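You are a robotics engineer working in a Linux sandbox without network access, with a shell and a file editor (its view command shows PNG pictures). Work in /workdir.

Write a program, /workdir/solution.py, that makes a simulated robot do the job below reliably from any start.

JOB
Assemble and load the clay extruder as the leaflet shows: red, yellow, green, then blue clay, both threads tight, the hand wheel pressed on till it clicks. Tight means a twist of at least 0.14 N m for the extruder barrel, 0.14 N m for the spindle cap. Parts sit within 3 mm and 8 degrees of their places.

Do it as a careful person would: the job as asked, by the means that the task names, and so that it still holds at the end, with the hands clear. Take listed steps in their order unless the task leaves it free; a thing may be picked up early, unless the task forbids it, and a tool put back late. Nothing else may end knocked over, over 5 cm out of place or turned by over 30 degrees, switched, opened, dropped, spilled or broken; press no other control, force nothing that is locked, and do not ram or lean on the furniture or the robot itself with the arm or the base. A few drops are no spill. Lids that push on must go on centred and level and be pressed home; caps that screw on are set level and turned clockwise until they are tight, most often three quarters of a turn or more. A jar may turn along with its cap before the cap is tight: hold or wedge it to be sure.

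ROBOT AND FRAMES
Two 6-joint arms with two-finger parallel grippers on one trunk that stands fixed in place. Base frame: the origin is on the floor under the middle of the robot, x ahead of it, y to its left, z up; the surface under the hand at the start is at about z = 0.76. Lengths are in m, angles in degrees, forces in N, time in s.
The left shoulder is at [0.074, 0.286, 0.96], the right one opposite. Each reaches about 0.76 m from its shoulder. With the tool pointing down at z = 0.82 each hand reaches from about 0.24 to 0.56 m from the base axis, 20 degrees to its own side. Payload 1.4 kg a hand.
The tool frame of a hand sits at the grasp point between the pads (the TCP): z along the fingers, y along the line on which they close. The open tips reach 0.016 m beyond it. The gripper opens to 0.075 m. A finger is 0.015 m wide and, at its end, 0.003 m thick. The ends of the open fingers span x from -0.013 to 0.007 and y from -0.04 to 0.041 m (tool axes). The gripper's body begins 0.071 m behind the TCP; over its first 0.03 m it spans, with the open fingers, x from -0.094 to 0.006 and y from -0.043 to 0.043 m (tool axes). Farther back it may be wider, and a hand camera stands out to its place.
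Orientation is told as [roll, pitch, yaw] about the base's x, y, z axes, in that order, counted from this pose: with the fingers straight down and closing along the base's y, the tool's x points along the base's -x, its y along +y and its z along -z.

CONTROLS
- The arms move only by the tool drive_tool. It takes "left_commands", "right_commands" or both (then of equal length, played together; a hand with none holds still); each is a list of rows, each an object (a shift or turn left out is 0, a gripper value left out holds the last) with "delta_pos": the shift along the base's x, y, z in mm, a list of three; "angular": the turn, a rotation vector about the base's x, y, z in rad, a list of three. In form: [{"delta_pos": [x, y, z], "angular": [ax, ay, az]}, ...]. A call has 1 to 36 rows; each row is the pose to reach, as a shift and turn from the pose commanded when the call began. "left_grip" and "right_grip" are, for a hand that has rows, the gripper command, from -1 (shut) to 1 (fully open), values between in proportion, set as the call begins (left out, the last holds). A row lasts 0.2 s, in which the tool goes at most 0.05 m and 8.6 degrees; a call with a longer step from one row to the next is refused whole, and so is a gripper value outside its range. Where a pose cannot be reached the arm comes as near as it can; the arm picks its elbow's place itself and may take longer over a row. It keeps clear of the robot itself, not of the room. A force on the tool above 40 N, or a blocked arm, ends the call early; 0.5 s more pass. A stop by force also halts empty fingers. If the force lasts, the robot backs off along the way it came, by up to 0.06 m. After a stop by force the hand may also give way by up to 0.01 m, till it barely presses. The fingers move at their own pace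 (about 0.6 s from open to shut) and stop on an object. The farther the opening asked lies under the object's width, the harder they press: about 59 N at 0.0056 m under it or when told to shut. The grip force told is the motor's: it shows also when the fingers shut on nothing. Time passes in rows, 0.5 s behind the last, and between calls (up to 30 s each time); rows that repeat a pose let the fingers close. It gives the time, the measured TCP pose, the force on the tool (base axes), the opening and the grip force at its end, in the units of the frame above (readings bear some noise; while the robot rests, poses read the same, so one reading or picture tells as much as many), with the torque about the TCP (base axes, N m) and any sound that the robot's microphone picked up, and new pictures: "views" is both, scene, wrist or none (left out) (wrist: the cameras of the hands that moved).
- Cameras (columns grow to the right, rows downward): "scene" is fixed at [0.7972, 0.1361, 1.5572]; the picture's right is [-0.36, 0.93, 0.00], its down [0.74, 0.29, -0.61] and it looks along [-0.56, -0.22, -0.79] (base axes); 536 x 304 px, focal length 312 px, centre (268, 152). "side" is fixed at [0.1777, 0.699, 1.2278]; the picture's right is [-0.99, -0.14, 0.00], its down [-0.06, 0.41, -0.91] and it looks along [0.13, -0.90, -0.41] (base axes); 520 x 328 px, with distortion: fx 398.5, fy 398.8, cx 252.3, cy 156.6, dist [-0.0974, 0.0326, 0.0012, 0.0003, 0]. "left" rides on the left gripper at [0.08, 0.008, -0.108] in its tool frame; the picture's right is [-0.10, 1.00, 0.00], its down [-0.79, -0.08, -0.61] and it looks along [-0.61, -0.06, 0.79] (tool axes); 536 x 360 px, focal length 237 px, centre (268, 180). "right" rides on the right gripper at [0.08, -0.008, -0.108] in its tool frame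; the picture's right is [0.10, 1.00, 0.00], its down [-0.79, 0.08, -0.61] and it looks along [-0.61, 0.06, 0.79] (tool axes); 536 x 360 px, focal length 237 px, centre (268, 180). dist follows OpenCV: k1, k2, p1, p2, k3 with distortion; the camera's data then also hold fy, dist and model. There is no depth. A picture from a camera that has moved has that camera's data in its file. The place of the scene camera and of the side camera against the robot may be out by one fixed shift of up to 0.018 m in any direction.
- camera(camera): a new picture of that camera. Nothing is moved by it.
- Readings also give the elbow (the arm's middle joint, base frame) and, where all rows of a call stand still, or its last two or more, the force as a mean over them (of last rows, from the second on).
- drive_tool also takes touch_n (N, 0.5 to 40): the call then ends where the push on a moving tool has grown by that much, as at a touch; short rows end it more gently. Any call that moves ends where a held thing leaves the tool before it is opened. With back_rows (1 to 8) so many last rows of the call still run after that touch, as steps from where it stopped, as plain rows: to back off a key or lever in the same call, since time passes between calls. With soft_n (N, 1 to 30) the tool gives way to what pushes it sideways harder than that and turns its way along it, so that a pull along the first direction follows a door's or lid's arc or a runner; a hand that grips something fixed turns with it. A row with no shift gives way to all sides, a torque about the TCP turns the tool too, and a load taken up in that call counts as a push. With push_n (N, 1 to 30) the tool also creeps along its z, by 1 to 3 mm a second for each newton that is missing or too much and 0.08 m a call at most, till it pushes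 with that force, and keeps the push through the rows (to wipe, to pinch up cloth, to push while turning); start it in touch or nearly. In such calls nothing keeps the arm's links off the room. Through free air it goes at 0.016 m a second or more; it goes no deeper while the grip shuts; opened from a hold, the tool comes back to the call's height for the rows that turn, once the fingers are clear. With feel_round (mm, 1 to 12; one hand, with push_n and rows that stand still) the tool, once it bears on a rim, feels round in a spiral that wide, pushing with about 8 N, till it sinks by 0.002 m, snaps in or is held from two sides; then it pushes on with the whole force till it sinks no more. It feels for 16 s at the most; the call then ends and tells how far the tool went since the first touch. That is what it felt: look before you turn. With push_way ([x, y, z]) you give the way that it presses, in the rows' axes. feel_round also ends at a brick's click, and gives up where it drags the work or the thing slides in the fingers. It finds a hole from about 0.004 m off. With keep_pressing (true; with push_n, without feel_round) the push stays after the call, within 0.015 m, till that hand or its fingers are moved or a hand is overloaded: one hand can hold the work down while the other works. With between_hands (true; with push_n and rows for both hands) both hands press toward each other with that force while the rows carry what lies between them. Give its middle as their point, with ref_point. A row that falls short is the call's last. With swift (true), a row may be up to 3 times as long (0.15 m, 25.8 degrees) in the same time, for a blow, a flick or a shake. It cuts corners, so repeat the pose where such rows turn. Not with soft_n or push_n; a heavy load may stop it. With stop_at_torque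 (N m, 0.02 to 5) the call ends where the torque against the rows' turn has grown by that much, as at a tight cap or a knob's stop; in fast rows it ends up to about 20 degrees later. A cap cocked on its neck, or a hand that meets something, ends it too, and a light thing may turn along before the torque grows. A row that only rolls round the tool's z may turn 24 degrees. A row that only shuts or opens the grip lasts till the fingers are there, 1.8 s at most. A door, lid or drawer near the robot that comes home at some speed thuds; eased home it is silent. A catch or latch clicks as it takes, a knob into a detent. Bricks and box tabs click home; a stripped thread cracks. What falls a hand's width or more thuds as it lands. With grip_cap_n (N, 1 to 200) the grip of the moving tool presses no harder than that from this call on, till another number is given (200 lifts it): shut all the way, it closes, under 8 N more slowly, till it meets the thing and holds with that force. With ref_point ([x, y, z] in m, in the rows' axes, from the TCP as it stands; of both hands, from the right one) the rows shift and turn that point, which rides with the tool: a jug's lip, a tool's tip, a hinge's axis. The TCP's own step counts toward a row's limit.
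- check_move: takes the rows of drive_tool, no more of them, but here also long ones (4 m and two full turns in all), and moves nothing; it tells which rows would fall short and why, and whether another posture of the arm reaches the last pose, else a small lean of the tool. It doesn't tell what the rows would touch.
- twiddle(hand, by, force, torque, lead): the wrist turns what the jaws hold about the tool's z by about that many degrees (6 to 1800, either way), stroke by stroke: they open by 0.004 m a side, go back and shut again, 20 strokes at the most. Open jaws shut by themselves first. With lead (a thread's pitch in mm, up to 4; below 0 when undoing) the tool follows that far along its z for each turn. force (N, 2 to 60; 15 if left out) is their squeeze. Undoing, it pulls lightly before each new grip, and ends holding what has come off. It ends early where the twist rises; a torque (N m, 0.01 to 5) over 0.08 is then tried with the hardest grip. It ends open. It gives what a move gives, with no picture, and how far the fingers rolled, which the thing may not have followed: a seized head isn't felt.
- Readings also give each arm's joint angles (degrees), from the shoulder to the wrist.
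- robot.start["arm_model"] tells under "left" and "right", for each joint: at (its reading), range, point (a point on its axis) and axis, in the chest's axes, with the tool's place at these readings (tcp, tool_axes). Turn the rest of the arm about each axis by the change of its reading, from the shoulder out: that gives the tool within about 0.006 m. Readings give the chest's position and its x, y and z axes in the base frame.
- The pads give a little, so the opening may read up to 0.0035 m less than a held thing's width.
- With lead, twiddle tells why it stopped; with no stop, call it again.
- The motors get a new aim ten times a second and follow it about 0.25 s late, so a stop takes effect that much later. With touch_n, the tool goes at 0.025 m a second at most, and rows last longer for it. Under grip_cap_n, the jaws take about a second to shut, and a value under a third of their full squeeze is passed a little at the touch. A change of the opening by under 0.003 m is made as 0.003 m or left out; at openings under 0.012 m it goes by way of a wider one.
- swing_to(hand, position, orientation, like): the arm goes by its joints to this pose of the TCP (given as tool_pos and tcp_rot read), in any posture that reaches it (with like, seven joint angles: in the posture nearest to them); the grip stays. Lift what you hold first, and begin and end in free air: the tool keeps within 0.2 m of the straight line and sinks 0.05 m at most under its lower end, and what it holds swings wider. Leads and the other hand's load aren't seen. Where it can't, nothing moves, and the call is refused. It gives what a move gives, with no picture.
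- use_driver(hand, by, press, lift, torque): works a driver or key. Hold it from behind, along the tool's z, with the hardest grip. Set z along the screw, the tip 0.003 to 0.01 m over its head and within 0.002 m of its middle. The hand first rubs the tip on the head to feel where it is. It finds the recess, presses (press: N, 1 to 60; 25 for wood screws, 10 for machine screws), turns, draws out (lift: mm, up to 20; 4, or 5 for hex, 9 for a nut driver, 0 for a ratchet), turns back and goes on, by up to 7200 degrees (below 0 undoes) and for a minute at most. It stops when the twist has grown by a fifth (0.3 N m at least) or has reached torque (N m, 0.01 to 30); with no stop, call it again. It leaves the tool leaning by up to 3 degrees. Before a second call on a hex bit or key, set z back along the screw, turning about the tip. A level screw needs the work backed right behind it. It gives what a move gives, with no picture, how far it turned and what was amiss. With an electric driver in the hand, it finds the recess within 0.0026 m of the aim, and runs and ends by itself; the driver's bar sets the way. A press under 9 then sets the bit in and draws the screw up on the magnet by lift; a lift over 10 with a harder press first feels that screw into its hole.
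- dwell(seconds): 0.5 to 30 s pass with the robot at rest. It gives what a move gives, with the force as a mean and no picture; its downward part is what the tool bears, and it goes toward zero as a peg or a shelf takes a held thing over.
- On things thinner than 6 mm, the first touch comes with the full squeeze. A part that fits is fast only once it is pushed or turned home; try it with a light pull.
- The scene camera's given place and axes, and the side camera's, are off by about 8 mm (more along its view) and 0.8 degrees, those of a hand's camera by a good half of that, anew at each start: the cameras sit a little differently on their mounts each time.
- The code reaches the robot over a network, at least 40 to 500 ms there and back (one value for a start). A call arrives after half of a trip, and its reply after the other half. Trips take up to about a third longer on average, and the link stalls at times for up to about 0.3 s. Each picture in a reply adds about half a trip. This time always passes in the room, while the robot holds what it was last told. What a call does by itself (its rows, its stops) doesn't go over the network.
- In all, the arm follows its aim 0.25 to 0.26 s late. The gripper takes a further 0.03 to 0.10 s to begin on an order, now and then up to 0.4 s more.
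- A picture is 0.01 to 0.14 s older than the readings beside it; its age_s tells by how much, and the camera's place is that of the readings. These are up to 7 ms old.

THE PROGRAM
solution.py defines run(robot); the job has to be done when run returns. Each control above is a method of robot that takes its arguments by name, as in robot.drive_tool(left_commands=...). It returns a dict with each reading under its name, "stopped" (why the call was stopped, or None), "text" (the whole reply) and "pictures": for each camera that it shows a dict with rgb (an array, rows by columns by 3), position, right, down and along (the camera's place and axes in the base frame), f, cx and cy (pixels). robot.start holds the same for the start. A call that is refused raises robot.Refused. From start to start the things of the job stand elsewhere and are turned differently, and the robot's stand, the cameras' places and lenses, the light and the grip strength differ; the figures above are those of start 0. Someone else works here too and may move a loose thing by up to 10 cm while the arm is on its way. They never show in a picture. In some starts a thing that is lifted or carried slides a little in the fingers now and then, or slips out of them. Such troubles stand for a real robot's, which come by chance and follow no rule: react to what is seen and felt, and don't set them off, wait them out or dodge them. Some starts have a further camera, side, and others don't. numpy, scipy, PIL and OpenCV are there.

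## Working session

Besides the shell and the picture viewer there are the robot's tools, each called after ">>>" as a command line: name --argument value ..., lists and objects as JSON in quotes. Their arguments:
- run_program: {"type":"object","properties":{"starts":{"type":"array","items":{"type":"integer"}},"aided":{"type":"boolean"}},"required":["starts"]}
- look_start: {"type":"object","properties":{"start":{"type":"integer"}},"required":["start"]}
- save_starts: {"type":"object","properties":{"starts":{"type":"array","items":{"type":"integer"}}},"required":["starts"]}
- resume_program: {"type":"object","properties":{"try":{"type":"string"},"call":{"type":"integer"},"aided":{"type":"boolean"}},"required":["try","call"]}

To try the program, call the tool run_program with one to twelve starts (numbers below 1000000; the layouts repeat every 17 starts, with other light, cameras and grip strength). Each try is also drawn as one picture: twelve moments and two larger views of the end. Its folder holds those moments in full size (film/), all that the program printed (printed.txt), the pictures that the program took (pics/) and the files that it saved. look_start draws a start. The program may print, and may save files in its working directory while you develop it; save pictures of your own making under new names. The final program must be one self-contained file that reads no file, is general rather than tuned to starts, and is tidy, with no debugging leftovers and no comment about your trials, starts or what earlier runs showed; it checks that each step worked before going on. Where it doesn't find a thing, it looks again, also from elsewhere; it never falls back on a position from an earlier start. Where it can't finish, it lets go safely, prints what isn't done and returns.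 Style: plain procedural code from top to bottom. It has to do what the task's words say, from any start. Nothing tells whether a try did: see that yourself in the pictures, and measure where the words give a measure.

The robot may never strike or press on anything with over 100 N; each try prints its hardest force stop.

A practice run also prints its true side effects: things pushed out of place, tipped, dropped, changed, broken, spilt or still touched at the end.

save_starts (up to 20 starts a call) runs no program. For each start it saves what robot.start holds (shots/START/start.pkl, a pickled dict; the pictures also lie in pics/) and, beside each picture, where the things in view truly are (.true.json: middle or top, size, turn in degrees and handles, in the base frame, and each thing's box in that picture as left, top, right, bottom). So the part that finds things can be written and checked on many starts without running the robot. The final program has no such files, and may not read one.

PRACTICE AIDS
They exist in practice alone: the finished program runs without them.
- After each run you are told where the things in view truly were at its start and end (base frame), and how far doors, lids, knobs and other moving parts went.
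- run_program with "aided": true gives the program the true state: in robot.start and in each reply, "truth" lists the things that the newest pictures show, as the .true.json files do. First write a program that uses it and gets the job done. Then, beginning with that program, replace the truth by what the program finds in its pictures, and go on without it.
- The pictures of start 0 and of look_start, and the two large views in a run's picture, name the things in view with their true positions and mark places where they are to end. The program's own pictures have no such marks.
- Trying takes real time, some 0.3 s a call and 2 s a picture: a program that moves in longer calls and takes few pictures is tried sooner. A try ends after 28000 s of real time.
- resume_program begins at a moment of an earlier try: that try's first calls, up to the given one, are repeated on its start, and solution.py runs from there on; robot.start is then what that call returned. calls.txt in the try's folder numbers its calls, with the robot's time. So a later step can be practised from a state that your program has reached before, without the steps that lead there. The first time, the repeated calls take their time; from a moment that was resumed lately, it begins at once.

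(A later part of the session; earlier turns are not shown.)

```bash
cd /workdir && cat src/b_shapes.py src/c_move.py
```

```text
# ---------------------------------------------------------------- shapes

BOARD_TOP, TABLE_TOP = 0.769, 0.760
BOARD_HALF, MAT_HALF = (0.150, 0.300), (0.1482, 0.2984)
STAND_ON_BOARD = np.array([0.05, 0, 0])
BRIDGE_TOP, BOSS_TOP = 0.046, 0.060


def turned_shape(outlines, drums):
    """A round part, in mm about its middle: outlines of (radius, height, 1 for a mark) and opaque drums."""
    outlines = [np.array([(point + (0,))[:3] for point in outline]) * [MM, MM, 1] for outline in outlines]
    corners = np.vstack(outlines)
    heights = np.linspace(corners[:, 1].min(), corners[:, 1].max(), 2 + int(np.ptp(corners[:, 1]) / 0.012))
    heights = (heights[1:] + heights[:-1]) / 2
    radii = [max([r for r, bottom, top in drums if bottom - 5 < z / MM < top + 5], default=14) for z in heights]
    return Bag(outlines=outlines, solids=[drum(*d) for d in drums], half=corners[:, 1].max(), radius=corners[:, 0].max(),
               balls=np.c_[heights[:, None] * EZ, np.array(radii) * MM])


def plug_shape(radius, half, bevel, marks=()):
    outline = [(0, -half), (radius - bevel, -half), (radius, bevel - half), (radius, half - bevel),
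               (radius - bevel, half), (0, half)]
    return turned_shape([outline] + list(marks), [(radius, bevel - half, half - bevel), (radius - bevel, -half, half)])


PELLET = plug_shape(9.5, 9, 1.3)
DIE = plug_shape(11, 5.5, 1.2, [[(4, 5.5), (3.7, 5.5, 1), (3.4, 5.5)], [(3.4, -5.5), (3.7, -5.5, 1), (4, -5.5)]])
PISTON = plug_shape(9.8, 7, 1.2, [[(10, -2), (10, -1.5, 1), (10, 1.5, 1), (10, 2)]])
BARREL = turned_shape([[(19, -54), (20.8, -54, 1), (21.6, -53), (21.6, -40, 1), (19, -40)],
                       [(13, 35), (14.2, 35, 1), (14.2, 40, 1), (13, 40)],
                       [(13.5, -30), (13.5, 54), (11, 54)]], [(21.6, -54, -40), (14.2, 35, 40)])
CAP = turned_shape([[(14.5, -30), (14.5, -36, 1), (18.5, -36), (19.8, -34.5), (19.8, -19.5), (18.5, -18), (4.8, -18),
                     (4.8, 26), (4, 26), (4, 36), (0, 36)]], [(19.8, -36, -18), (4.8, -18, 36)])
WHEEL = turned_shape([[(0, -13), (12.3, -13), (12.8, -12.5), (12.8, 0), (20, 0), (21.8, 1.8), (21.8, 11.2), (20, 13), (0, 13)]],
                     [(12.8, -13, 0), (21.8, 1.8, 11.2), (20, 0, 13)])
STAND = Bag(solids=[box((-50, 50), (-60, 60), (0, 11.5)), box((-24.5, 24.5), (-45.6, 45.6), (0, 46)), drum(15, 46, 60)])
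MAT = Bag(solids=[])

FINGER_EDGES = np.array([[(6.2, 2.8, 13.9), (6.2, 7.4, -12.1)], [(6.5, 8.3, -15.1), (6.4, 22.0, -47.5)],
                         [(-5.2, -0.3, 14.5), (-44.5, 1.8, -29.2)], [(5.6, 1.0, 15.0), (5.7, 2.0, 15.1)]]) * MM
FINGER_PIECES = np.array([[(x, y, z) for xs, ys, z in cuts for x in xs for y in ys] for cuts in (
    [((6, -4.5), (0, 2.5), 15.3), ((6.3, -30), (0.5, 7.6), -13)],
    [((6.3, -30), (0.5, 7.6), -13), ((6.5, -80), (3.5, 30), -66)])]) * MM
FINGER = [hull(piece) for piece in FINGER_PIECES]
PALM = [box((-94, 7), (-46, 46), (-110, -62)), box((-80, -8), (-36, 36), (-200, -110)),
        box((66, 98), (-24, 24), (-132, -116))]
FINGER_BALLS = np.array([[2.5, 1.5, 13, 3], [-2, 1.5, 12.5, 3.5], [1, 2, 4, 5], [-9, 2, 3, 5], [-1, 3, -10, 7],
                         [-19, 3, -11, 7], [-4, 6, -28, 10], [-31, 5, -29, 10], [-8, 13, -50, 14], [-48, 12, -52, 15],
                         [-8, 14, -68, 15], [-72, 12, -70, 16]]) * MM
PALM_BALLS = np.array([[x, y, -90, 24] for x in (-16, -44, -72) for y in (-24, 24)]
                      + [[x, y, -77, 10] for x in (0, -88) for y in (-37, 0, 37)]
                      + [[-44, 0, -125, 38], [-44, 0, -170, 46], [83, 0, -112, 20], [52, 0, -125, 10],
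                         [22, 0, -130, 12]]) * MM


def line_edge(a, b, count):
    """Rows of (point, direction) along a straight edge."""
    a, b = np.array(a, float), np.array(b, float)
    return np.c_[np.linspace(a, b, count + 2)[1:-1], np.tile(unit(b - a), (count, 1))]


def square_edge(x, y, z, count):
    corners = [(-x, -y, z), (-x, y, z), (x, y, z), (x, -y, z), (-x, -y, z)]
    return np.vstack([line_edge(a, b, count) for a, b in zip(corners, corners[1:])])


def ring_edge(radius, z):
    angles = np.linspace(0, 2 * np.pi, 8 + int(radius * 2600), endpoint=False)
    c, s = np.cos(angles), np.sin(angles)
    return np.c_[radius * c, radius * s, z + 0 * c, -s, c, 0 * c]


def facing(eye, edges):
    """Which edges of a level outline round the z axis lie on the eye's side."""
    outward = np.cross(edges[:, 3:], EZ)
    return (outward * edges[:, :3]).sum(1) * (outward * (eye - edges[:, :3])).sum(1) > 0


def stand_edges(eye):
    foot, plate = square_edge(0.05, 0.06, 0, 24), square_edge(0.0496, 0.06, 0.011, 24)
    rim = ring_edge(0.0148, BOSS_TOP)
    return np.vstack([foot[facing(eye, foot)], plate[~facing(eye, plate)], square_edge(0.0245, 0.0456, 0.0459, 20),
                      rim[~facing(eye, rim)], ring_edge(0.0116, BOSS_TOP)])


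def turned_edges(outline, eye):
    """The silhouette of an outline turned about the z axis, and the marks on it that face the eye."""
    points, edges = outline[:, :2], [np.zeros((0, 6))]
    normals = np.diff(points, axis=0)[:, ::-1] * [1, -1]
    for (radius, z), mark, before, after in zip(points[1:], outline[1:, 2], normals, normals[1:]):
        ring = ring_edge(radius, z)
        sight = np.c_[ring[:, :2] @ eye[:2] / radius - radius, eye[2] - ring[:, 2]]
        if mark:
            edges.append(ring[(sight @ before > 0) | (sight @ after > 0)])
        elif before[0] * after[1] > before[1] * after[0]:
            edges.append(ring[(sight @ before > 0) != (sight @ after > 0)])
    for (radius, bottom), (other, top) in zip(points, points[1:]):
        if abs(radius - other) < 1e-4 and top - bottom > 3.5 * MM and norm(eye[:2]) > radius:
            for side in (-1, 1):
                foot = radius * heading(bearing(eye) + side * np.arccos(radius / norm(eye[:2])))
                edges.append(line_edge(foot + EZ * bottom, foot + EZ * top, int(((top - bottom) / MM) ** 0.75)))
    return np.vstack(edges)


def finger_edges(opening):
    edges = np.vstack([line_edge(a + EY * opening / 2, b + EY * opening / 2, count)
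                       for (a, b), count in zip(FINGER_EDGES, (14, 16, 18, 3))])
    return np.vstack([edges, edges * [1, -1, 1, 1, -1, 1]])


def hand_solids(opening):
    finger = [planes - np.outer(planes[:, 1] * opening / 2, [0, 0, 0, 1]) for planes in FINGER]
    return finger + [planes * [1, -1, 1, 1] for planes in finger] + PALM


def placed(matrix, edges):
    return np.c_[apply(matrix, edges[:, :3]), edges[:, 3:] @ matrix[:3, :3].T]


# ---------------------------------------------------------------- what is known, and how well

JOINT_PLAY = np.array([0.2, 0.2, 0.2, 0.25, 0.2, 0.2]) * DEG


def new_slots(job, spreads):
    """Room in the one covariance that ties together the arms' flaws and the places of all things."""
    job.cov = block_diag(job.cov, np.diag(np.square(spreads)))
    return slice(len(job.cov) - len(spreads), len(job.cov))


def new_thing(job, name, shape, matrix, parent=None, spreads=np.zeros(6)):
    thing = Bag(name=name, shape=shape, pose=matrix, parent=parent, slots=new_slots(job, spreads), state="lost")
    job.things.append(thing)
    return thing


def new_arm(job, start, hand):
    """An arm's flaws are a small twist in each joint and in the tool, and each joint's passing play."""
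    points = np.array(start["arm_model"][hand]["point"]) + start["chest position"]
    spreads = np.tile([1.5 * MM] * 3 + [0.5 * DEG] * 3, (8, 1))
    spreads[0] = [10 * MM] * 3 + [1.2 * DEG] * 3
    spreads[range(6), 3 + np.array(JOINT_AXES)] = np.array([1.5, 1.5, 2, 3, 3, 3]) * DEG
    spreads[7] = JOINT_PLAY
    arm = Bag(name=hand, shape=None, base=np.r_[points[0, :2], points[1, 2]], flaws=np.zeros(48), links=LINK_POSES,
              slots=new_slots(job, spreads.ravel()), held=None, opening=start[hand + "_gripper_width"],
              mount=inverse(read_pose(start, hand)) @ camera_pose(start["pictures"][hand]),
              drag=FRICTION.copy(), sag=np.zeros(6), kick=1.25 * FRICTION)
    arm.camera = new_thing(job, hand + " camera", None, arm.mount, arm, [4 * MM] * 3 + [0.4 * DEG] * 3)
    arm.q = arm.aim = ideal_joints(arm, read_pose(start, hand))
    return arm


def is_arm(thing):
    return thing.name in HANDS


def world_pose(thing):
    if thing is None:
        return np.eye(4)
    return tool_pose(thing) if is_arm(thing) else world_pose(thing.parent) @ thing.pose


def place_of(thing):
    return world_pose(thing)[:3, 3]


def axis_of(thing):
    return world_pose(thing)[:3, 2]


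def sensitivity(job, thing, point):
    """How a point on the thing shifts and turns with each of the unknowns."""
    rows = np.zeros((6, len(job.cov)))
    if thing is not None and is_arm(thing):
        chain = frames(thing, thing.q)
        before = [a[:3, :3] @ link[:3, :3] for a, link in zip([np.eye(4)] + chain, thing.links)]
        rows[:, thing.slots] = np.hstack([carried_twist(axes, point - frame[:3, 3]) for axes, frame in zip(before, chain)]
                                         + [jacobian(thing, point)])
    elif thing is not None:
        rows = sensitivity(job, thing.parent, point)
        rows[:, thing.slots] = carried_twist(world_pose(thing.parent)[:3, :3], point - place_of(thing))
    return rows


def correct(job, change):
    for thing in job.things:
        thing.pose = twisted(thing.pose, change[thing.slots])
    for arm in job.arms:
        arm.flaws = arm.flaws + change[arm.slots]
        arm.links = [link @ twisted(np.eye(4), twist) for link, twist in zip(LINK_POSES, arm.flaws.reshape(8, 6))]


def doubt(job, thing, shift, tilt=0.0, axes=np.eye(3)):
    """Allow that the thing has shifted and turned by about so much along these axes of the room."""
    axes = world_pose(thing.parent)[:3, :3].T @ axes
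    root = block_diag(axes * shift, axes * tilt)
    job.cov[thing.slots, thing.slots] += root @ root.T


def put(job, thing, state, parent, matrix, shift, tilt, axes=np.eye(3)):
    """Start afresh from this pose of the thing in the room."""
    thing.state, thing.parent, thing.pose = state, parent, inverse(world_pose(parent)) @ matrix
    job.cov[thing.slots] = job.cov[:, thing.slots] = 0
    doubt(job, thing, shift, tilt, axes)


def note_joints(job, arm, q, least=0.0):
    """Take over new joint readings; the farther the arm has moved, the less is known of its play."""
    keep = np.exp(-(norm(q - arm.q) + least) / (15 * DEG))
    play = slice(arm.slots.stop - 6, arm.slots.stop)
    arm.q, arm.flaws = q, np.r_[arm.flaws[:-6], keep * arm.flaws[-6:]]
    job.cov[play] *= keep
    job.cov[:, play] *= keep
    job.cov[play, play] += np.diag(JOINT_PLAY ** 2) * (1 - keep ** 2)


def other_arm(job, arm):
    return job.arms[1 if arm is job.arms[0] else 0]


def among(thing, others):
    return any(thing is other for other in others)


def present(job, skip=()):
    """The things with a body whose places are known."""
    return [thing for thing in job.things if thing.state != "lost" and thing.shape.solids and not among(thing, skip)]
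# ---------------------------------------------------------------- keeping clear

SHELF = [box((-150, 168), (-480, 480), (820, 895))]
BOARD = [box((-150, 150), (-300, 300), (-20, 0))]
BODY_BALLS = len(PALM_BALLS) + 5


def hand_balls(opening, held=None):
    """Balls (x, y, z, radius) in the tool frame that cover the palm, the fingers and what they hold."""
    finger = FINGER_BALLS + [0, opening / 2, 0, 0]
    balls = [PALM_BALLS, finger, finger * [1, -1, 1, 1]]
    if held is not None:
        balls.append(np.c_[apply(held.pose, held.shape.balls[:, :3]), held.shape.balls[:, 3]])
    return np.vstack(balls)


def arm_balls(arm, q, balls=None):
    """Centres and radii of the balls round the forearm and the hand, for many sets of joint angles."""
    balls = hand_balls(arm.opening, arm.held) if balls is None else balls
    chain = frames(arm, np.atleast_2d(q))
    hand = balls[:, :3] @ chain[6][:, :3, :3].transpose(0, 2, 1) + chain[6][:, None, :3, 3]
    elbow, wrist = chain[2][:, None, :3, 3], chain[3][:, None, :3, 3]
    forearm = elbow + (wrist - elbow) * np.linspace(0, 1, 5)[:, None]
    return np.concatenate([forearm, hand], 1), np.r_[np.full(5, 0.05), balls[:, 3]]


def height_over_floor(job, points):
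    return np.minimum(distance_to(BOARD, apply(inverse(job.board.pose), points)), points[..., 2] - TABLE_TOP)


def distance_to_thing(thing, points):
    local = apply(inverse(world_pose(thing)), points)
    gaps = norm(local) - 0.09
    close = gaps < 0.08
    gaps[close] = distance_to(thing.shape.solids, local[close])
    return gaps


def clearance(job, arm, q, balls=None, near=(), skip=(), floor=0.0):
    """The arm's least gap to all else. Its fingers and load may touch what is near, and nothing minds what is skipped."""
    centres, radii = arm_balls(arm, q, balls)
    on_board = apply(inverse(job.board.pose), centres)
    leaflet = (0.165 - on_board[..., 0]) * 0.85 + on_board[..., 2] * 0.53 + np.maximum(abs(on_board[..., 1]) - 0.33, 0)
    gaps = np.minimum(distance_to(SHELF, centres), leaflet)
    for thing in [job.board] + present(job, (arm.held, *skip)):
        gap = height_over_floor(job, centres) - floor if thing is job.board else distance_to_thing(thing, centres)
        if among(thing, near):
            gap[:, BODY_BALLS:] = 1
        gaps = np.minimum(gaps, gap)
    other = other_arm(job, arm)
    if not among(other, skip):
        theirs, sizes = arm_balls(other, other.q)
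        squares = (centres ** 2).sum(-1)[..., None] + (theirs[0] ** 2).sum(-1) - 2 * centres @ theirs[0].T
        gaps = np.minimum(gaps, (np.sqrt(np.maximum(squares, 0)) - sizes).min(-1) - 0.01)
    return (gaps - radii).min(1)


def joint_line(a, b, step=2 * DEG):
    return np.linspace(a, b, 2 + int(abs(b - a).max() / step))


def tool_line(arm, target):
    """Joint readings along a straight move of the true tool from where it is."""
    twist = twist_between(tool_pose(arm), target)
    shares = np.linspace(0, 1, 2 + int(max(norm(twist[:3]) / 0.008, norm(twist[3:]) / (4 * DEG))))
    path, room = joints_for(arm, twisted(tool_pose(arm), shares[:, None] * twist))
    if room[-1] < -DEG or room.min() < -4 * DEG:
        raise Trouble("out of the %s arm's reach" % arm.name)
    return path


def find_way(job, arm, goal):
    """Stops of a clear way through joint space: straight if it can be, else over one or two others."""
    room = 0.025

    def gaps(q):
        return clearance(job, arm, q, floor=0.025)

    def clear(a, b):
        path = joint_line(a, b, 3 * DEG)
        places = tool_pose(arm, path)[:, :3, 3]
        need = np.min([gap + 0.25 * norm(places - end) for gap, end in ends], 0).clip(max=room)
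        return np.all(gaps(path) >= need)

    def cost(*stops):
        return sum(norm((b - a) * [3, 3, 2, 1.2, 1, 0.7]) for a, b in zip(stops, stops[1:]))

    ends = [(gaps(q)[0] - 2 * MM, tool_pose(arm, q)[:3, 3]) for q in (arm.q, goal)]
    if clear(arm.q, goal):
        return [goal]
    mix, spread = job.random.random((600, 1)), job.random.uniform(3, 35, (600, 1)) * DEG
    stops = arm.q + (goal - arm.q) * mix + job.random.normal(size=(600, 6)) * spread
    stops = stops[slack(stops) > 5 * DEG]
    firsts, lasts = [], []
    for stop in sorted(stops[gaps(stops) > room], key=lambda q: cost(arm.q, q, goal)):
        out, home = clear(arm.q, stop), clear(stop, goal)
        if out and home:
            return [stop, goal]
        firsts += [stop] * int(out)
        lasts += [stop] * int(home)
    for a, b in sorted(((a, b) for a in firsts[:20] for b in lasts[:20]), key=lambda s: cost(arm.q, *s, goal)):
        if clear(a, b):
            return [a, b, goal]
    return None


# ---------------------------------------------------------------- moving

FRICTION = np.array([0.4, 1.8, 1.2, 1.35, 1.05, 1.05]) * DEG
STIFFNESS = np.array([80, 80, 80, 10, 10, 10])
JOINT_PACE = np.array([0.3, 0.3, 0.35, 0.24, 0.24, 0.24])
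FINE_JOINTS = [0, 3, 4]
OPEN = 0.075


def take_reading(job, reading):
    job.reading = reading
    for arm in job.arms:
        note_joints(job, arm, ideal_joints(arm, read_pose(reading, arm.name)))
        arm.opening = reading[arm.name + "_gripper_width"]
    return reading


def drive(job, arm, aims, opening=None, **options):
    """Send the motors through these joint aims, a row each, or more rows where a step is too long."""
    joints = [arm.aim]
    for aim in np.clip(aims, Q_LOW - Q_SPARE, Q_HIGH + Q_SPARE):
        for count in range(1, 40):
            steps = np.linspace(joints[-1], aim, count + 1)
            tools = frames(arm, steps, False)[6]
            turns = turn_vector(tools[1:, :3, :3] @ tools[:-1, :3, :3].transpose(0, 2, 1))
            if norm(np.diff(tools[:, :3, 3], axis=0)).max() < 0.048 and norm(turns).max() < 8.3 * DEG:
                break
        joints += list(steps[1:])
    if opening is not None:
        options[arm.name + "_grip"] = float(np.clip(2 * opening / OPEN - 1, -1, 1))
    tools = frames(arm, np.array(joints), False)[6]
    for first in range(0, len(tools) - 1, 36):
        twists = [twist_between(tools[first], tool) for tool in tools[first + 1:first + 37]]
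        rows = [{"delta_pos": (twist[:3] / MM).tolist(), "angular": twist[3:].tolist()} for twist in twists]
        reading = take_reading(job, job.robot.drive_tool(**{arm.name + "_commands": rows}, **options))
        arm.aim = arm.q + arm.sag if reading["stopped"] else joints[first + len(rows)]
        if reading["stopped"]:
            break
    return reading


def paced(arm, path, speed):
    """The path cut into rows of about speed (m a row) that start and end gently."""
    tools = tool_pose(arm, path)
    turns = turn_vector(tools[1:, :3, :3] @ tools[:-1, :3, :3].transpose(0, 2, 1))
    steps = np.maximum(norm(np.diff(tools[:, :3, 3], axis=0)), 0.3 * norm(turns))
    marks = np.r_[0, np.cumsum(np.maximum(steps, (abs(np.diff(path, axis=0)) * JOINT_PACE).max(1)) + 1e-9)]
    shares = np.ones(int(np.ceil(marks[-1] / speed + 0.7)))
    shares[[0, -1]] = 0.6, 0.35
    wanted = np.r_[0, np.cumsum(shares)] / shares.sum() * marks[-1]
    return np.array([np.interp(wanted, marks, column) for column in path.T]).T


def last_directions(rows):
    """For each row, the way in which each joint has last been turning."""
    ways = [np.zeros(6)]
    for step in np.diff(rows, axis=0):
        ways.append(np.where(abs(step) > 0.03 * DEG, np.sign(step), ways[-1]))
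    return np.array(ways[1:])


def follow(job, arm, path, speed, free=True, **options):
    """Follow a path, leading each joint by its friction, and rest at its end. Free moves teach friction and sag."""
    rows = paced(arm, np.vstack([arm.q, path[1:]]), speed)
    ways = last_directions(rows)
    aims = rows[1:] + arm.sag + ways * arm.drag
    reading = drive(job, arm, [*aims, aims[-1], aims[-1], rows[-1] + arm.sag], **options)
    if free and not reading["stopped"]:
        miss = np.clip(rows[-1] - arm.q, -1.5 * DEG, 1.5 * DEG) * (abs(rows[-1] - rows[0]) > DEG)
        arm.sag = arm.sag + 0.5 * miss
        arm.drag = np.clip(arm.drag + 0.2 * ways[-1] * miss, 0.5 * FRICTION, 1.8 * FRICTION)
    return reading


def bearing_down(arm, q, point, force):
    """How far the aims must lie past these joint angles to press down at this point of the hand."""
    torques = -force * jacobian(arm, apply(tool_pose(arm, q), point), q)[2]
    return torques / STIFFNESS


def rest_joints(arm):
    return np.array([5 * SIDE[arm.name], -4, 14, -20, 0, 0]) * DEG


def travel(job, arm, goal, **options):
    """Go to these joint angles round whatever is in the way; the other arm makes room if it has to."""
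    other = other_arm(job, arm)
    crowded = clearance(job, arm, goal)[0] < min(0.02, clearance(job, arm, goal, skip=[other])[0] - MM)
    stops = None if crowded else find_way(job, arm, goal)
    if stops is None and abs(other.q - rest_joints(other)).max() > 8 * DEG:
        go_by(job, other, find_way(job, other, rest_joints(other)))
        stops = find_way(job, arm, goal)
    go_by(job, arm, stops, **options)


def go_by(job, arm, stops, **options):
    if stops is None:
        raise Trouble("no clear way for the %s arm" % arm.name)
    path = np.vstack([joint_line(a, b) for a, b in zip([arm.q] + stops, stops)])
    reading = follow(job, arm, path, 0.04 if arm.held is None else 0.035, **options)
    if reading["stopped"] or norm(place_of(arm) - tool_pose(arm, stops[-1])[:3, 3]) > 0.035:
        raise Trouble("the %s arm did not get where it was sent (%s)" % (arm.name, reading["stopped"]))


def slide(job, arm, target, speed=0.012, **options):
    """Move the true tool straight to the target."""
    return follow(job, arm, tool_line(arm, target), speed, **options)


def set_grip(job, arm, opening, force=200, rows=1):
    """Open or shut the fingers while the joints rest."""
    return drive(job, arm, [arm.q + arm.sag] * rows, opening, grip_cap_n=force)


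def nudge(job, arm, point, shift, way=EZ):
    """Shift a point on the hand a little, across the given way, by a short pulse of the lightest joints."""
    motion = jacobian(arm, point)[:, FINE_JOINTS]
    across = (np.eye(3) - np.outer(way, EZ) / way[2])[:2]
    rows = np.vstack([across @ motion[:3], 0.08 * motion[2:3], np.diag([0.2, 0.015, 0.015])])
    steps = np.zeros(6)
    steps[FINE_JOINTS] = np.linalg.lstsq(rows, np.r_[across @ shift, np.zeros(4)], rcond=None)[0]
    steps = np.clip(steps, -1.2 * DEG, 1.2 * DEG) * (abs(steps) > 0.06 * DEG)
    before, centre = arm.q, arm.q + arm.sag
    drive(job, arm, [centre + np.sign(steps) * arm.kick + 2.2 * steps, centre + steps])
    short = np.sign(steps) * (steps - (arm.q - before))
    arm.kick = np.clip(arm.kick + np.clip(1.2 * short, -0.5 * DEG, 0.5 * DEG), 0.5 * FRICTION, 3 * FRICTION)
```

```bash
cd /workdir && cat src/d_see.py src/e_look.py
```

```text
# ---------------------------------------------------------------- pictures

TO_FEATURES = np.array([[0.3, 0.55, 0.15], [2.0, -2.0, 0], [0, -2.0, 2.0]], np.float32)
CHANNELS = {"mat": (0.15, 1, 1), "red": (0.3, 1, 1), "yellow": (0.3, 1, 1), "green": (0.3, 1, 1), "blue": (0.3, 1, 1),
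            "die": (0.5, 1, 1)}
PIXEL_NOISE = 1.0
NEAR, FAR = (4, 3, 2, 2), (9, 7, 5, 4, 3, 2, 2)


def new_view(job, arm, picture):
    """A hand camera's picture as brightness and two colour differences, with the camera's likely pose."""
    note_joints(job, arm, ideal_joints(arm, camera_pose(picture) @ inverse(arm.mount)), 0.3 * DEG)
    rgb = np.asarray(picture["rgb"], np.float32)
    view = Bag(arm=arm, rgb=rgb, image=cv2.GaussianBlur(rgb, (0, 0), 0.6) @ TO_FEATURES.T, f=picture["f"],
               centre=np.array([picture["cx"], picture["cy"]]) - 0.5, camera=world_pose(arm.camera))
    mask = np.zeros(rgb.shape[:2], np.uint8)
    fingers = FINGER_PIECES + EY * arm.opening / 2
    palm = [(x, y, z) for x in (-0.094, 0.007) for y in (-0.05, 0.05) for z in (-0.062, -0.09)]
    for corners in [*fingers, *(fingers * [1, -1, 1]), palm]:
        pixels = project(view, corners, arm.camera.pose)
        cv2.fillConvexPoly(mask, cv2.convexHull(np.round(pixels).astype(np.int32)), 1)
    view.free = cv2.dilate(mask, np.ones((7, 7), np.uint8)) == 0
    return view


def take_view(job, arm):
    return new_view(job, arm, job.robot.camera(camera=arm.name)["pictures"][arm.name])


def project(view, points, camera=None):
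    local = apply(inverse(view.camera if camera is None else camera), points)
    return local[..., :2] / np.maximum(local[..., 2:], 1e-3) * view.f + view.centre


def ray(view, pixels):
    pixels = (np.asarray(pixels, float) - view.centre) / view.f
    return unit(np.concatenate([pixels, np.ones(pixels.shape[:-1] + (1,))], -1) @ view.camera[:3, :3].T)


def on_level(view, pixels, z):
    rays = ray(view, pixels)
    return view.camera[:3, 3] + rays * (z - view.camera[2, 3]) / np.minimum(rays[..., 2:], -1e-3)


def in_frame(view, pixels, border=4):
    return ((pixels > border) & (pixels < np.array(view.free.shape[::-1]) - border - 1)).all(-1)


def hidden(job, eye, points, skip=(), margin=1.5 * MM):
    """Which points the hands and the known things hide from the eye."""
    covered = np.zeros(len(points), bool)
    for thing in present(job, skip) + [arm for arm in job.arms if not among(arm, skip)]:
        back = inverse(world_pose(thing))
        solids = hand_solids(thing.opening) if is_arm(thing) else thing.shape.solids
        covered |= behind(solids, apply(back, eye), apply(back, points), margin)
    return covered


def shape_edges(thing, matrix, eye):
    """The edges that the thing would show to the eye if it stood alone at this pose."""
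    eye = apply(inverse(matrix), eye)
    if is_arm(thing):
        return placed(matrix, finger_edges(thing.opening))
    if thing.shape is MAT:
        return placed(matrix, square_edge(*MAT_HALF, 0, 70))
    edges = stand_edges(eye) if thing.shape is STAND else np.vstack([turned_edges(o, eye) for o in thing.shape.outlines])
    return placed(matrix, edges[~behind(thing.shape.solids, eye, edges[:, :3], -0.6 * MM)])


def edge_pixels(view, edges, camera):
    """Where edges lie in the picture, and their normals there."""
    pixels = project(view, edges[:, :3], camera)
    tangents = unit(project(view, edges[:, :3] + 1e-4 * edges[:, 3:], camera) - pixels)
    return pixels, tangents[:, ::-1] * [1, -1]


def find_edges(view, pixels, normals, reach, channels):
    """For each pixel, how far along its normal the likeliest edge lies, and how strong that is."""
    if not len(pixels):
        return np.zeros(0), np.zeros(0)
    steps = np.arange(-reach - 1, reach + 1.1, 0.5)
    profile = 0
    for aside in (-1, 0, 1):
        grid = (pixels + aside * normals[:, ::-1] * [1, -1])[:, None] + steps[:, None] * normals[:, None]
        profile = profile + cv2.remap(view.image, grid.astype(np.float32), None, cv2.INTER_LINEAR,
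                                      borderMode=cv2.BORDER_REPLICATE) / 3
    slope = norm((profile[:, 2:] - profile[:, :-2]) * channels)
    peaks = (slope[:, 1:-1] >= slope[:, :-2]) & (slope[:, 1:-1] > slope[:, 2:])
    merit = peaks * np.sqrt(slope[:, 1:-1]) * np.exp(-0.5 * (steps[2:-2] / (0.7 * reach)) ** 2)
    best, rows = merit.argmax(1) + 1, np.arange(len(pixels))
    a, b, c = slope[rows, best - 1], slope[rows, best], slope[rows, best + 1]
    offsets = steps[best + 1] + 0.5 * np.clip(0.5 * (a - c) / np.minimum(a - 2 * b + c, -1e-6), -1, 1)
    return offsets, b * (merit.max(1) > 0)


def seen_edges(job, view, thing, matrix, camera):
    edges = shape_edges(thing, matrix, camera[:3, 3])
    edges = edges[in_frame(view, project(view, edges[:, :3], camera))]
    return edges[~hidden(job, camera[:3, 3], edges[:, :3], [thing])]


def match_edges(view, edges, camera, reach, channels):
    """Match edges to the picture. A shift d of point i moves it pull[i] @ d pixels toward its match."""
    pixels, normals = edge_pixels(view, edges, camera)
    depth = (edges[:, :3] - camera[:3, 3]) @ camera[:3, 2]
    offsets, strength = find_edges(view, pixels, normals, reach, channels)
    pull = np.c_[normals * view.f, -(normals * (pixels - view.centre)).sum(1)] / depth[:, None] @ camera[:3, :3].T
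    weights = np.clip((strength - 1.5) / 6, 0, 1)
    hits = (weights * np.exp(-0.5 * (offsets / 0.8) ** 2)).sum()
    return Bag(points=edges[:, :3], pull=pull, offsets=offsets, weights=weights, hits=hits, support=hits / (len(edges) + 3))


def new_fit(job, view, things):
    """The poses of the camera and the things, and the ways in which they may be off, each scaled to 1."""
    bodies = [view.arm.camera] + list(things)
    poses = [world_pose(body) for body in bodies]
    rows = np.vstack([sensitivity(job, body, matrix[:3, 3]) for body, matrix in zip(bodies, poses)])
    root = np.linalg.cholesky(rows @ job.cov @ rows.T + np.eye(len(rows)) * 1e-10)
    return Bag(things=things, start=poses, root=root, gain=np.linalg.solve(root, rows @ job.cov).T)


def refine(job, view, fit, reaches, guess=None):
    """Move the camera and the things, as far as their doubt allows, till their edges meet the picture's."""
    guess = np.zeros(len(fit.root)) if guess is None else guess
    for reach in (*reaches, None):
        camera, *poses = [twisted(m, twist) for m, twist in zip(fit.start, (fit.root @ guess).reshape(-1, 6))]
        matches = [match_edges(view, seen_edges(job, view, thing, matrix, camera), camera, reach or 2,
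                               CHANNELS.get(thing.name, (1, 1, 1))) for thing, matrix in zip(fit.things, poses)]
        if reach is None:
            hits, count = sum(m.hits for m in matches), sum(len(m.points) for m in matches)
            return Bag(gain=fit.gain, guess=guess, cov=np.linalg.inv(information), camera=camera, poses=poses,
                       matches=matches, hits=hits, support=hits / (count + 3))
        rows = np.vstack([np.c_[m.pull, np.cross(m.points - matrix[:3, 3], m.pull)] @ fit.root[6 * i + 6:6 * i + 12]
                          - np.c_[m.pull, np.cross(m.points - camera[:3, 3], m.pull)] @ fit.root[:6]
                          for i, (m, matrix) in enumerate(zip(matches, poses))])
        offsets, weights = np.concatenate([m.offsets for m in matches]), np.concatenate([m.weights for m in matches])
        step = np.zeros(len(guess))
        for scale in np.geomspace(max(reach / 2, 0.5), max(reach / 5, 0.5), 5):
            trust = weights / (1 + ((offsets - rows @ step) / scale) ** 2) ** 1.5 / PIXEL_NOISE ** 2
            information = rows.T @ (rows * trust[:, None]) + np.eye(len(guess))
            step = np.linalg.solve(information, rows.T @ (trust * offsets) - guess)
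        guess = guess + step


def accept(job, view, fit):
    correct(job, fit.gain @ fit.guess)
    job.cov = job.cov - fit.gain @ (np.eye(len(fit.cov)) - fit.cov) @ fit.gain.T
    view.camera = world_pose(view.arm.camera)


def edge_maps(view, channels, free=True):
    """How much each pixel looks like an edge, for eight directions of the edge's normal."""
    image = cv2.GaussianBlur(view.image * np.float32(channels), (0, 0), 0.6)
    across, down = (cv2.Sobel(image, cv2.CV_32F, *order, scale=1 / 8) for order in ((1, 0), (0, 1)))
    aa, ad, dd = (across * across).sum(-1), (across * down).sum(-1), (down * down).sum(-1)
    maps = []
    for angle in np.arange(8) * np.pi / 8:
        c, s = float(np.cos(angle)), float(np.sin(angle))
        along = np.sqrt(np.maximum(c * c * aa + 2 * c * s * ad + s * s * dd, 0))
        strength = np.maximum(along - np.sqrt(np.maximum(aa + dd - along * along, 0)) - 1, 0)
        maps.append(strength / (strength + 4) * (view.free | (not free)))
    return np.array(maps)


def edge_merit(maps, blur, pixels, normals):
    maps = np.pad([cv2.GaussianBlur(layer, (0, 0), blur) for layer in maps], ((0, 0), (1, 1), (1, 1)))
    bins = np.round(bearing(normals) * 8 / np.pi).astype(int) % 8
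    index = np.clip(np.round(pixels).astype(int) + 1, 0, np.array(maps.shape[:0:-1]) - 1)
    return maps[bins, index[..., 1], index[..., 0]].sum(-1)


def search(job, view, fit, blurs):
    """Fit from far off: sift many guesses by their edges, then refine the best few."""
    camera, size = fit.start[0], len(fit.root)
    maps = [edge_maps(view, CHANNELS.get(thing.name, (1, 1, 1)), not is_arm(thing)) for thing in fit.things]
    edges = [shape_edges(thing, matrix, camera[:3, 3]) for thing, matrix in zip(fit.things, fit.start[1:])]
    edges = [rows[in_frame(view, project(view, rows[:, :3], camera), -40)] for rows in edges]
    edges = [rows[::1 + len(rows) // 90] for rows in edges]
    guesses = job.random.normal(size=(3000, size)) * 1.2
    for stage, blur in enumerate(blurs):
        twists, merit = (guesses @ fit.root.T).reshape(len(guesses), -1, 6), 0
        axes = turn(twists[:, 0, 3:]) @ camera[:3, :3]
        for i, (layers, rows, matrix) in enumerate(zip(maps, edges, fit.start[1:]), 1):
            points = (rows[:, :3] - matrix[:3, 3]) @ turn(-twists[:, i, 3:])
            local = (points + (matrix[:3, 3] + twists[:, i, :3] - camera[:3, 3] - twists[:, 0, :3])[:, None]) @ axes
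            pixels = local[..., :2] / np.maximum(local[..., 2:], 1e-3) * view.f + view.centre
            merit = merit + edge_merit(layers, blur, pixels, edge_pixels(view, rows, camera)[1])
        best = guesses[np.argsort(-merit)[:50]]
        guesses = np.repeat(best, 30, 0) + job.random.normal(size=(1500, size)) * 0.35 * 0.67 ** stage
    fits = [refine(job, view, fit, FAR[2:] if blurs[0] > 4 else NEAR, guess) for guess in (*best[:16:4], None)]
    return max(fits, key=lambda one: one.support + 0.002 * (one.hits - 0.5 * one.guess @ one.guess))
# ---------------------------------------------------------------- looking

WIDE = (7, 7, 4, 4, 2.5)
SEEN = 0.4


def scenery(job):
    """The things that stay put and so show where a camera is."""
    return [job.board, job.stand] + [part for part in (job.barrel, job.cap) if part.state == "fitted"]


def look(job, arm, parts=(), view=None):
    """Fit the scenery and these parts to a new picture. The view tells which things showed where they should."""
    view = take_view(job, arm) if view is None else view
    things = scenery(job) + [part for part in parts if not among(part, scenery(job))]
    view.support = {}
    for _ in range(2):
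        start = new_fit(job, view, things)
        fit = refine(job, view, start, FAR)
        if min(m.support for m in fit.matches if len(m.points) > 15 or m is fit.matches[-1]) < 0.55:
            fit = search(job, view, start, WIDE)
        view.support.update({thing.name: m.support for thing, m in zip(things, fit.matches)})
        kept = [thing for thing, m in zip(things, fit.matches) if m.support > SEEN or len(m.points) < 8]
        if len(kept) in (0, len(things)):
            break
        things = kept
    view.good = fit.support > SEEN
    if view.good:
        accept(job, view, fit)
    return view


def shows(view, thing):
    return view.good and view.support[thing.name] > SEEN


def viewpoints(job, arm, point, near, far, count=1500):
    """Clear postures in which the arm's camera has the point in its picture."""
    spread = job.random.uniform
    rotations = tool_rotation(bearing(point - arm.base) + spread(-85, 85, count) * DEG, spread(-10, 85, count) * DEG)
    sights = unit(np.c_[spread(-0.4, 0.4, count), spread(-0.55, 0.05, count), np.ones(count)])
    in_tool = apply(arm.camera.pose, sights * spread(near, far, (count, 1)))
    q, room = joints_for(arm, pose(point - (rotations @ in_tool[..., None])[..., 0], rotations))
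    q = q[room > 5 * DEG]
    return q[clearance(job, arm, q, floor=0.025) > 0.025] if len(q) else q


def share_in_sight(job, arm, q, points, skip):
    """How many of the points the arm's camera would see from this posture."""
    now, arm.q = arm.q, q
    camera = world_pose(arm.camera)
    covered = hidden(job, camera[:3, 3], points, skip, 3 * MM)
    arm.q = now
    local = apply(inverse(camera), points)
    return np.mean(~covered & (abs(local[:, :2]) < local[:, 2:] * [1.0, 0.68]).all(1))


def go_and_face(job, arm, points, near, far, merit, skip=()):
    """Bring the camera to where it sees the points and merit(eyes) is high, unless it is well placed already."""
    options = viewpoints(job, arm, points[0], near, far)
    stay = clearance(job, arm, arm.q)[0] > 0.015
    options = np.vstack([arm.q, options])
    merits = merit((tool_pose(arm, options) @ arm.camera.pose)[:, :3, 3]) - 0.04 * norm(options - arm.q)
    merits[0] += 0.15 if stay else -9
    best = np.argsort(-merits)[:40]
    chosen = max(best, key=lambda i: merits[i] + 2 * share_in_sight(job, arm, options[i], points, skip))
    if chosen:
        travel(job, arm, options[chosen])


def ring_of_points(centre, radius):
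    return centre + radius * np.array([heading(angle) for angle in np.arange(6) * np.pi / 3])


def watch_from_side(job, holder, point):
    """Bring the other hand's camera to look at the point across the holder's line of sight."""
    sight = unit(point - place_of(holder.camera))

    def merit(eyes):
        return norm(np.cross(unit(eyes - point), sight)) - 3 * norm(eyes - point) - abs(unit(eyes - point)[:, 2] - 0.35)

    points = np.vstack([point, ring_of_points(point + EZ * 0.01, 0.01), ring_of_points(place_of(job.stand) + EZ * 0.046, 0.035)])
    go_and_face(job, other_arm(job, holder), points, 0.13, 0.27, merit, job.parts + [job.stand])
```

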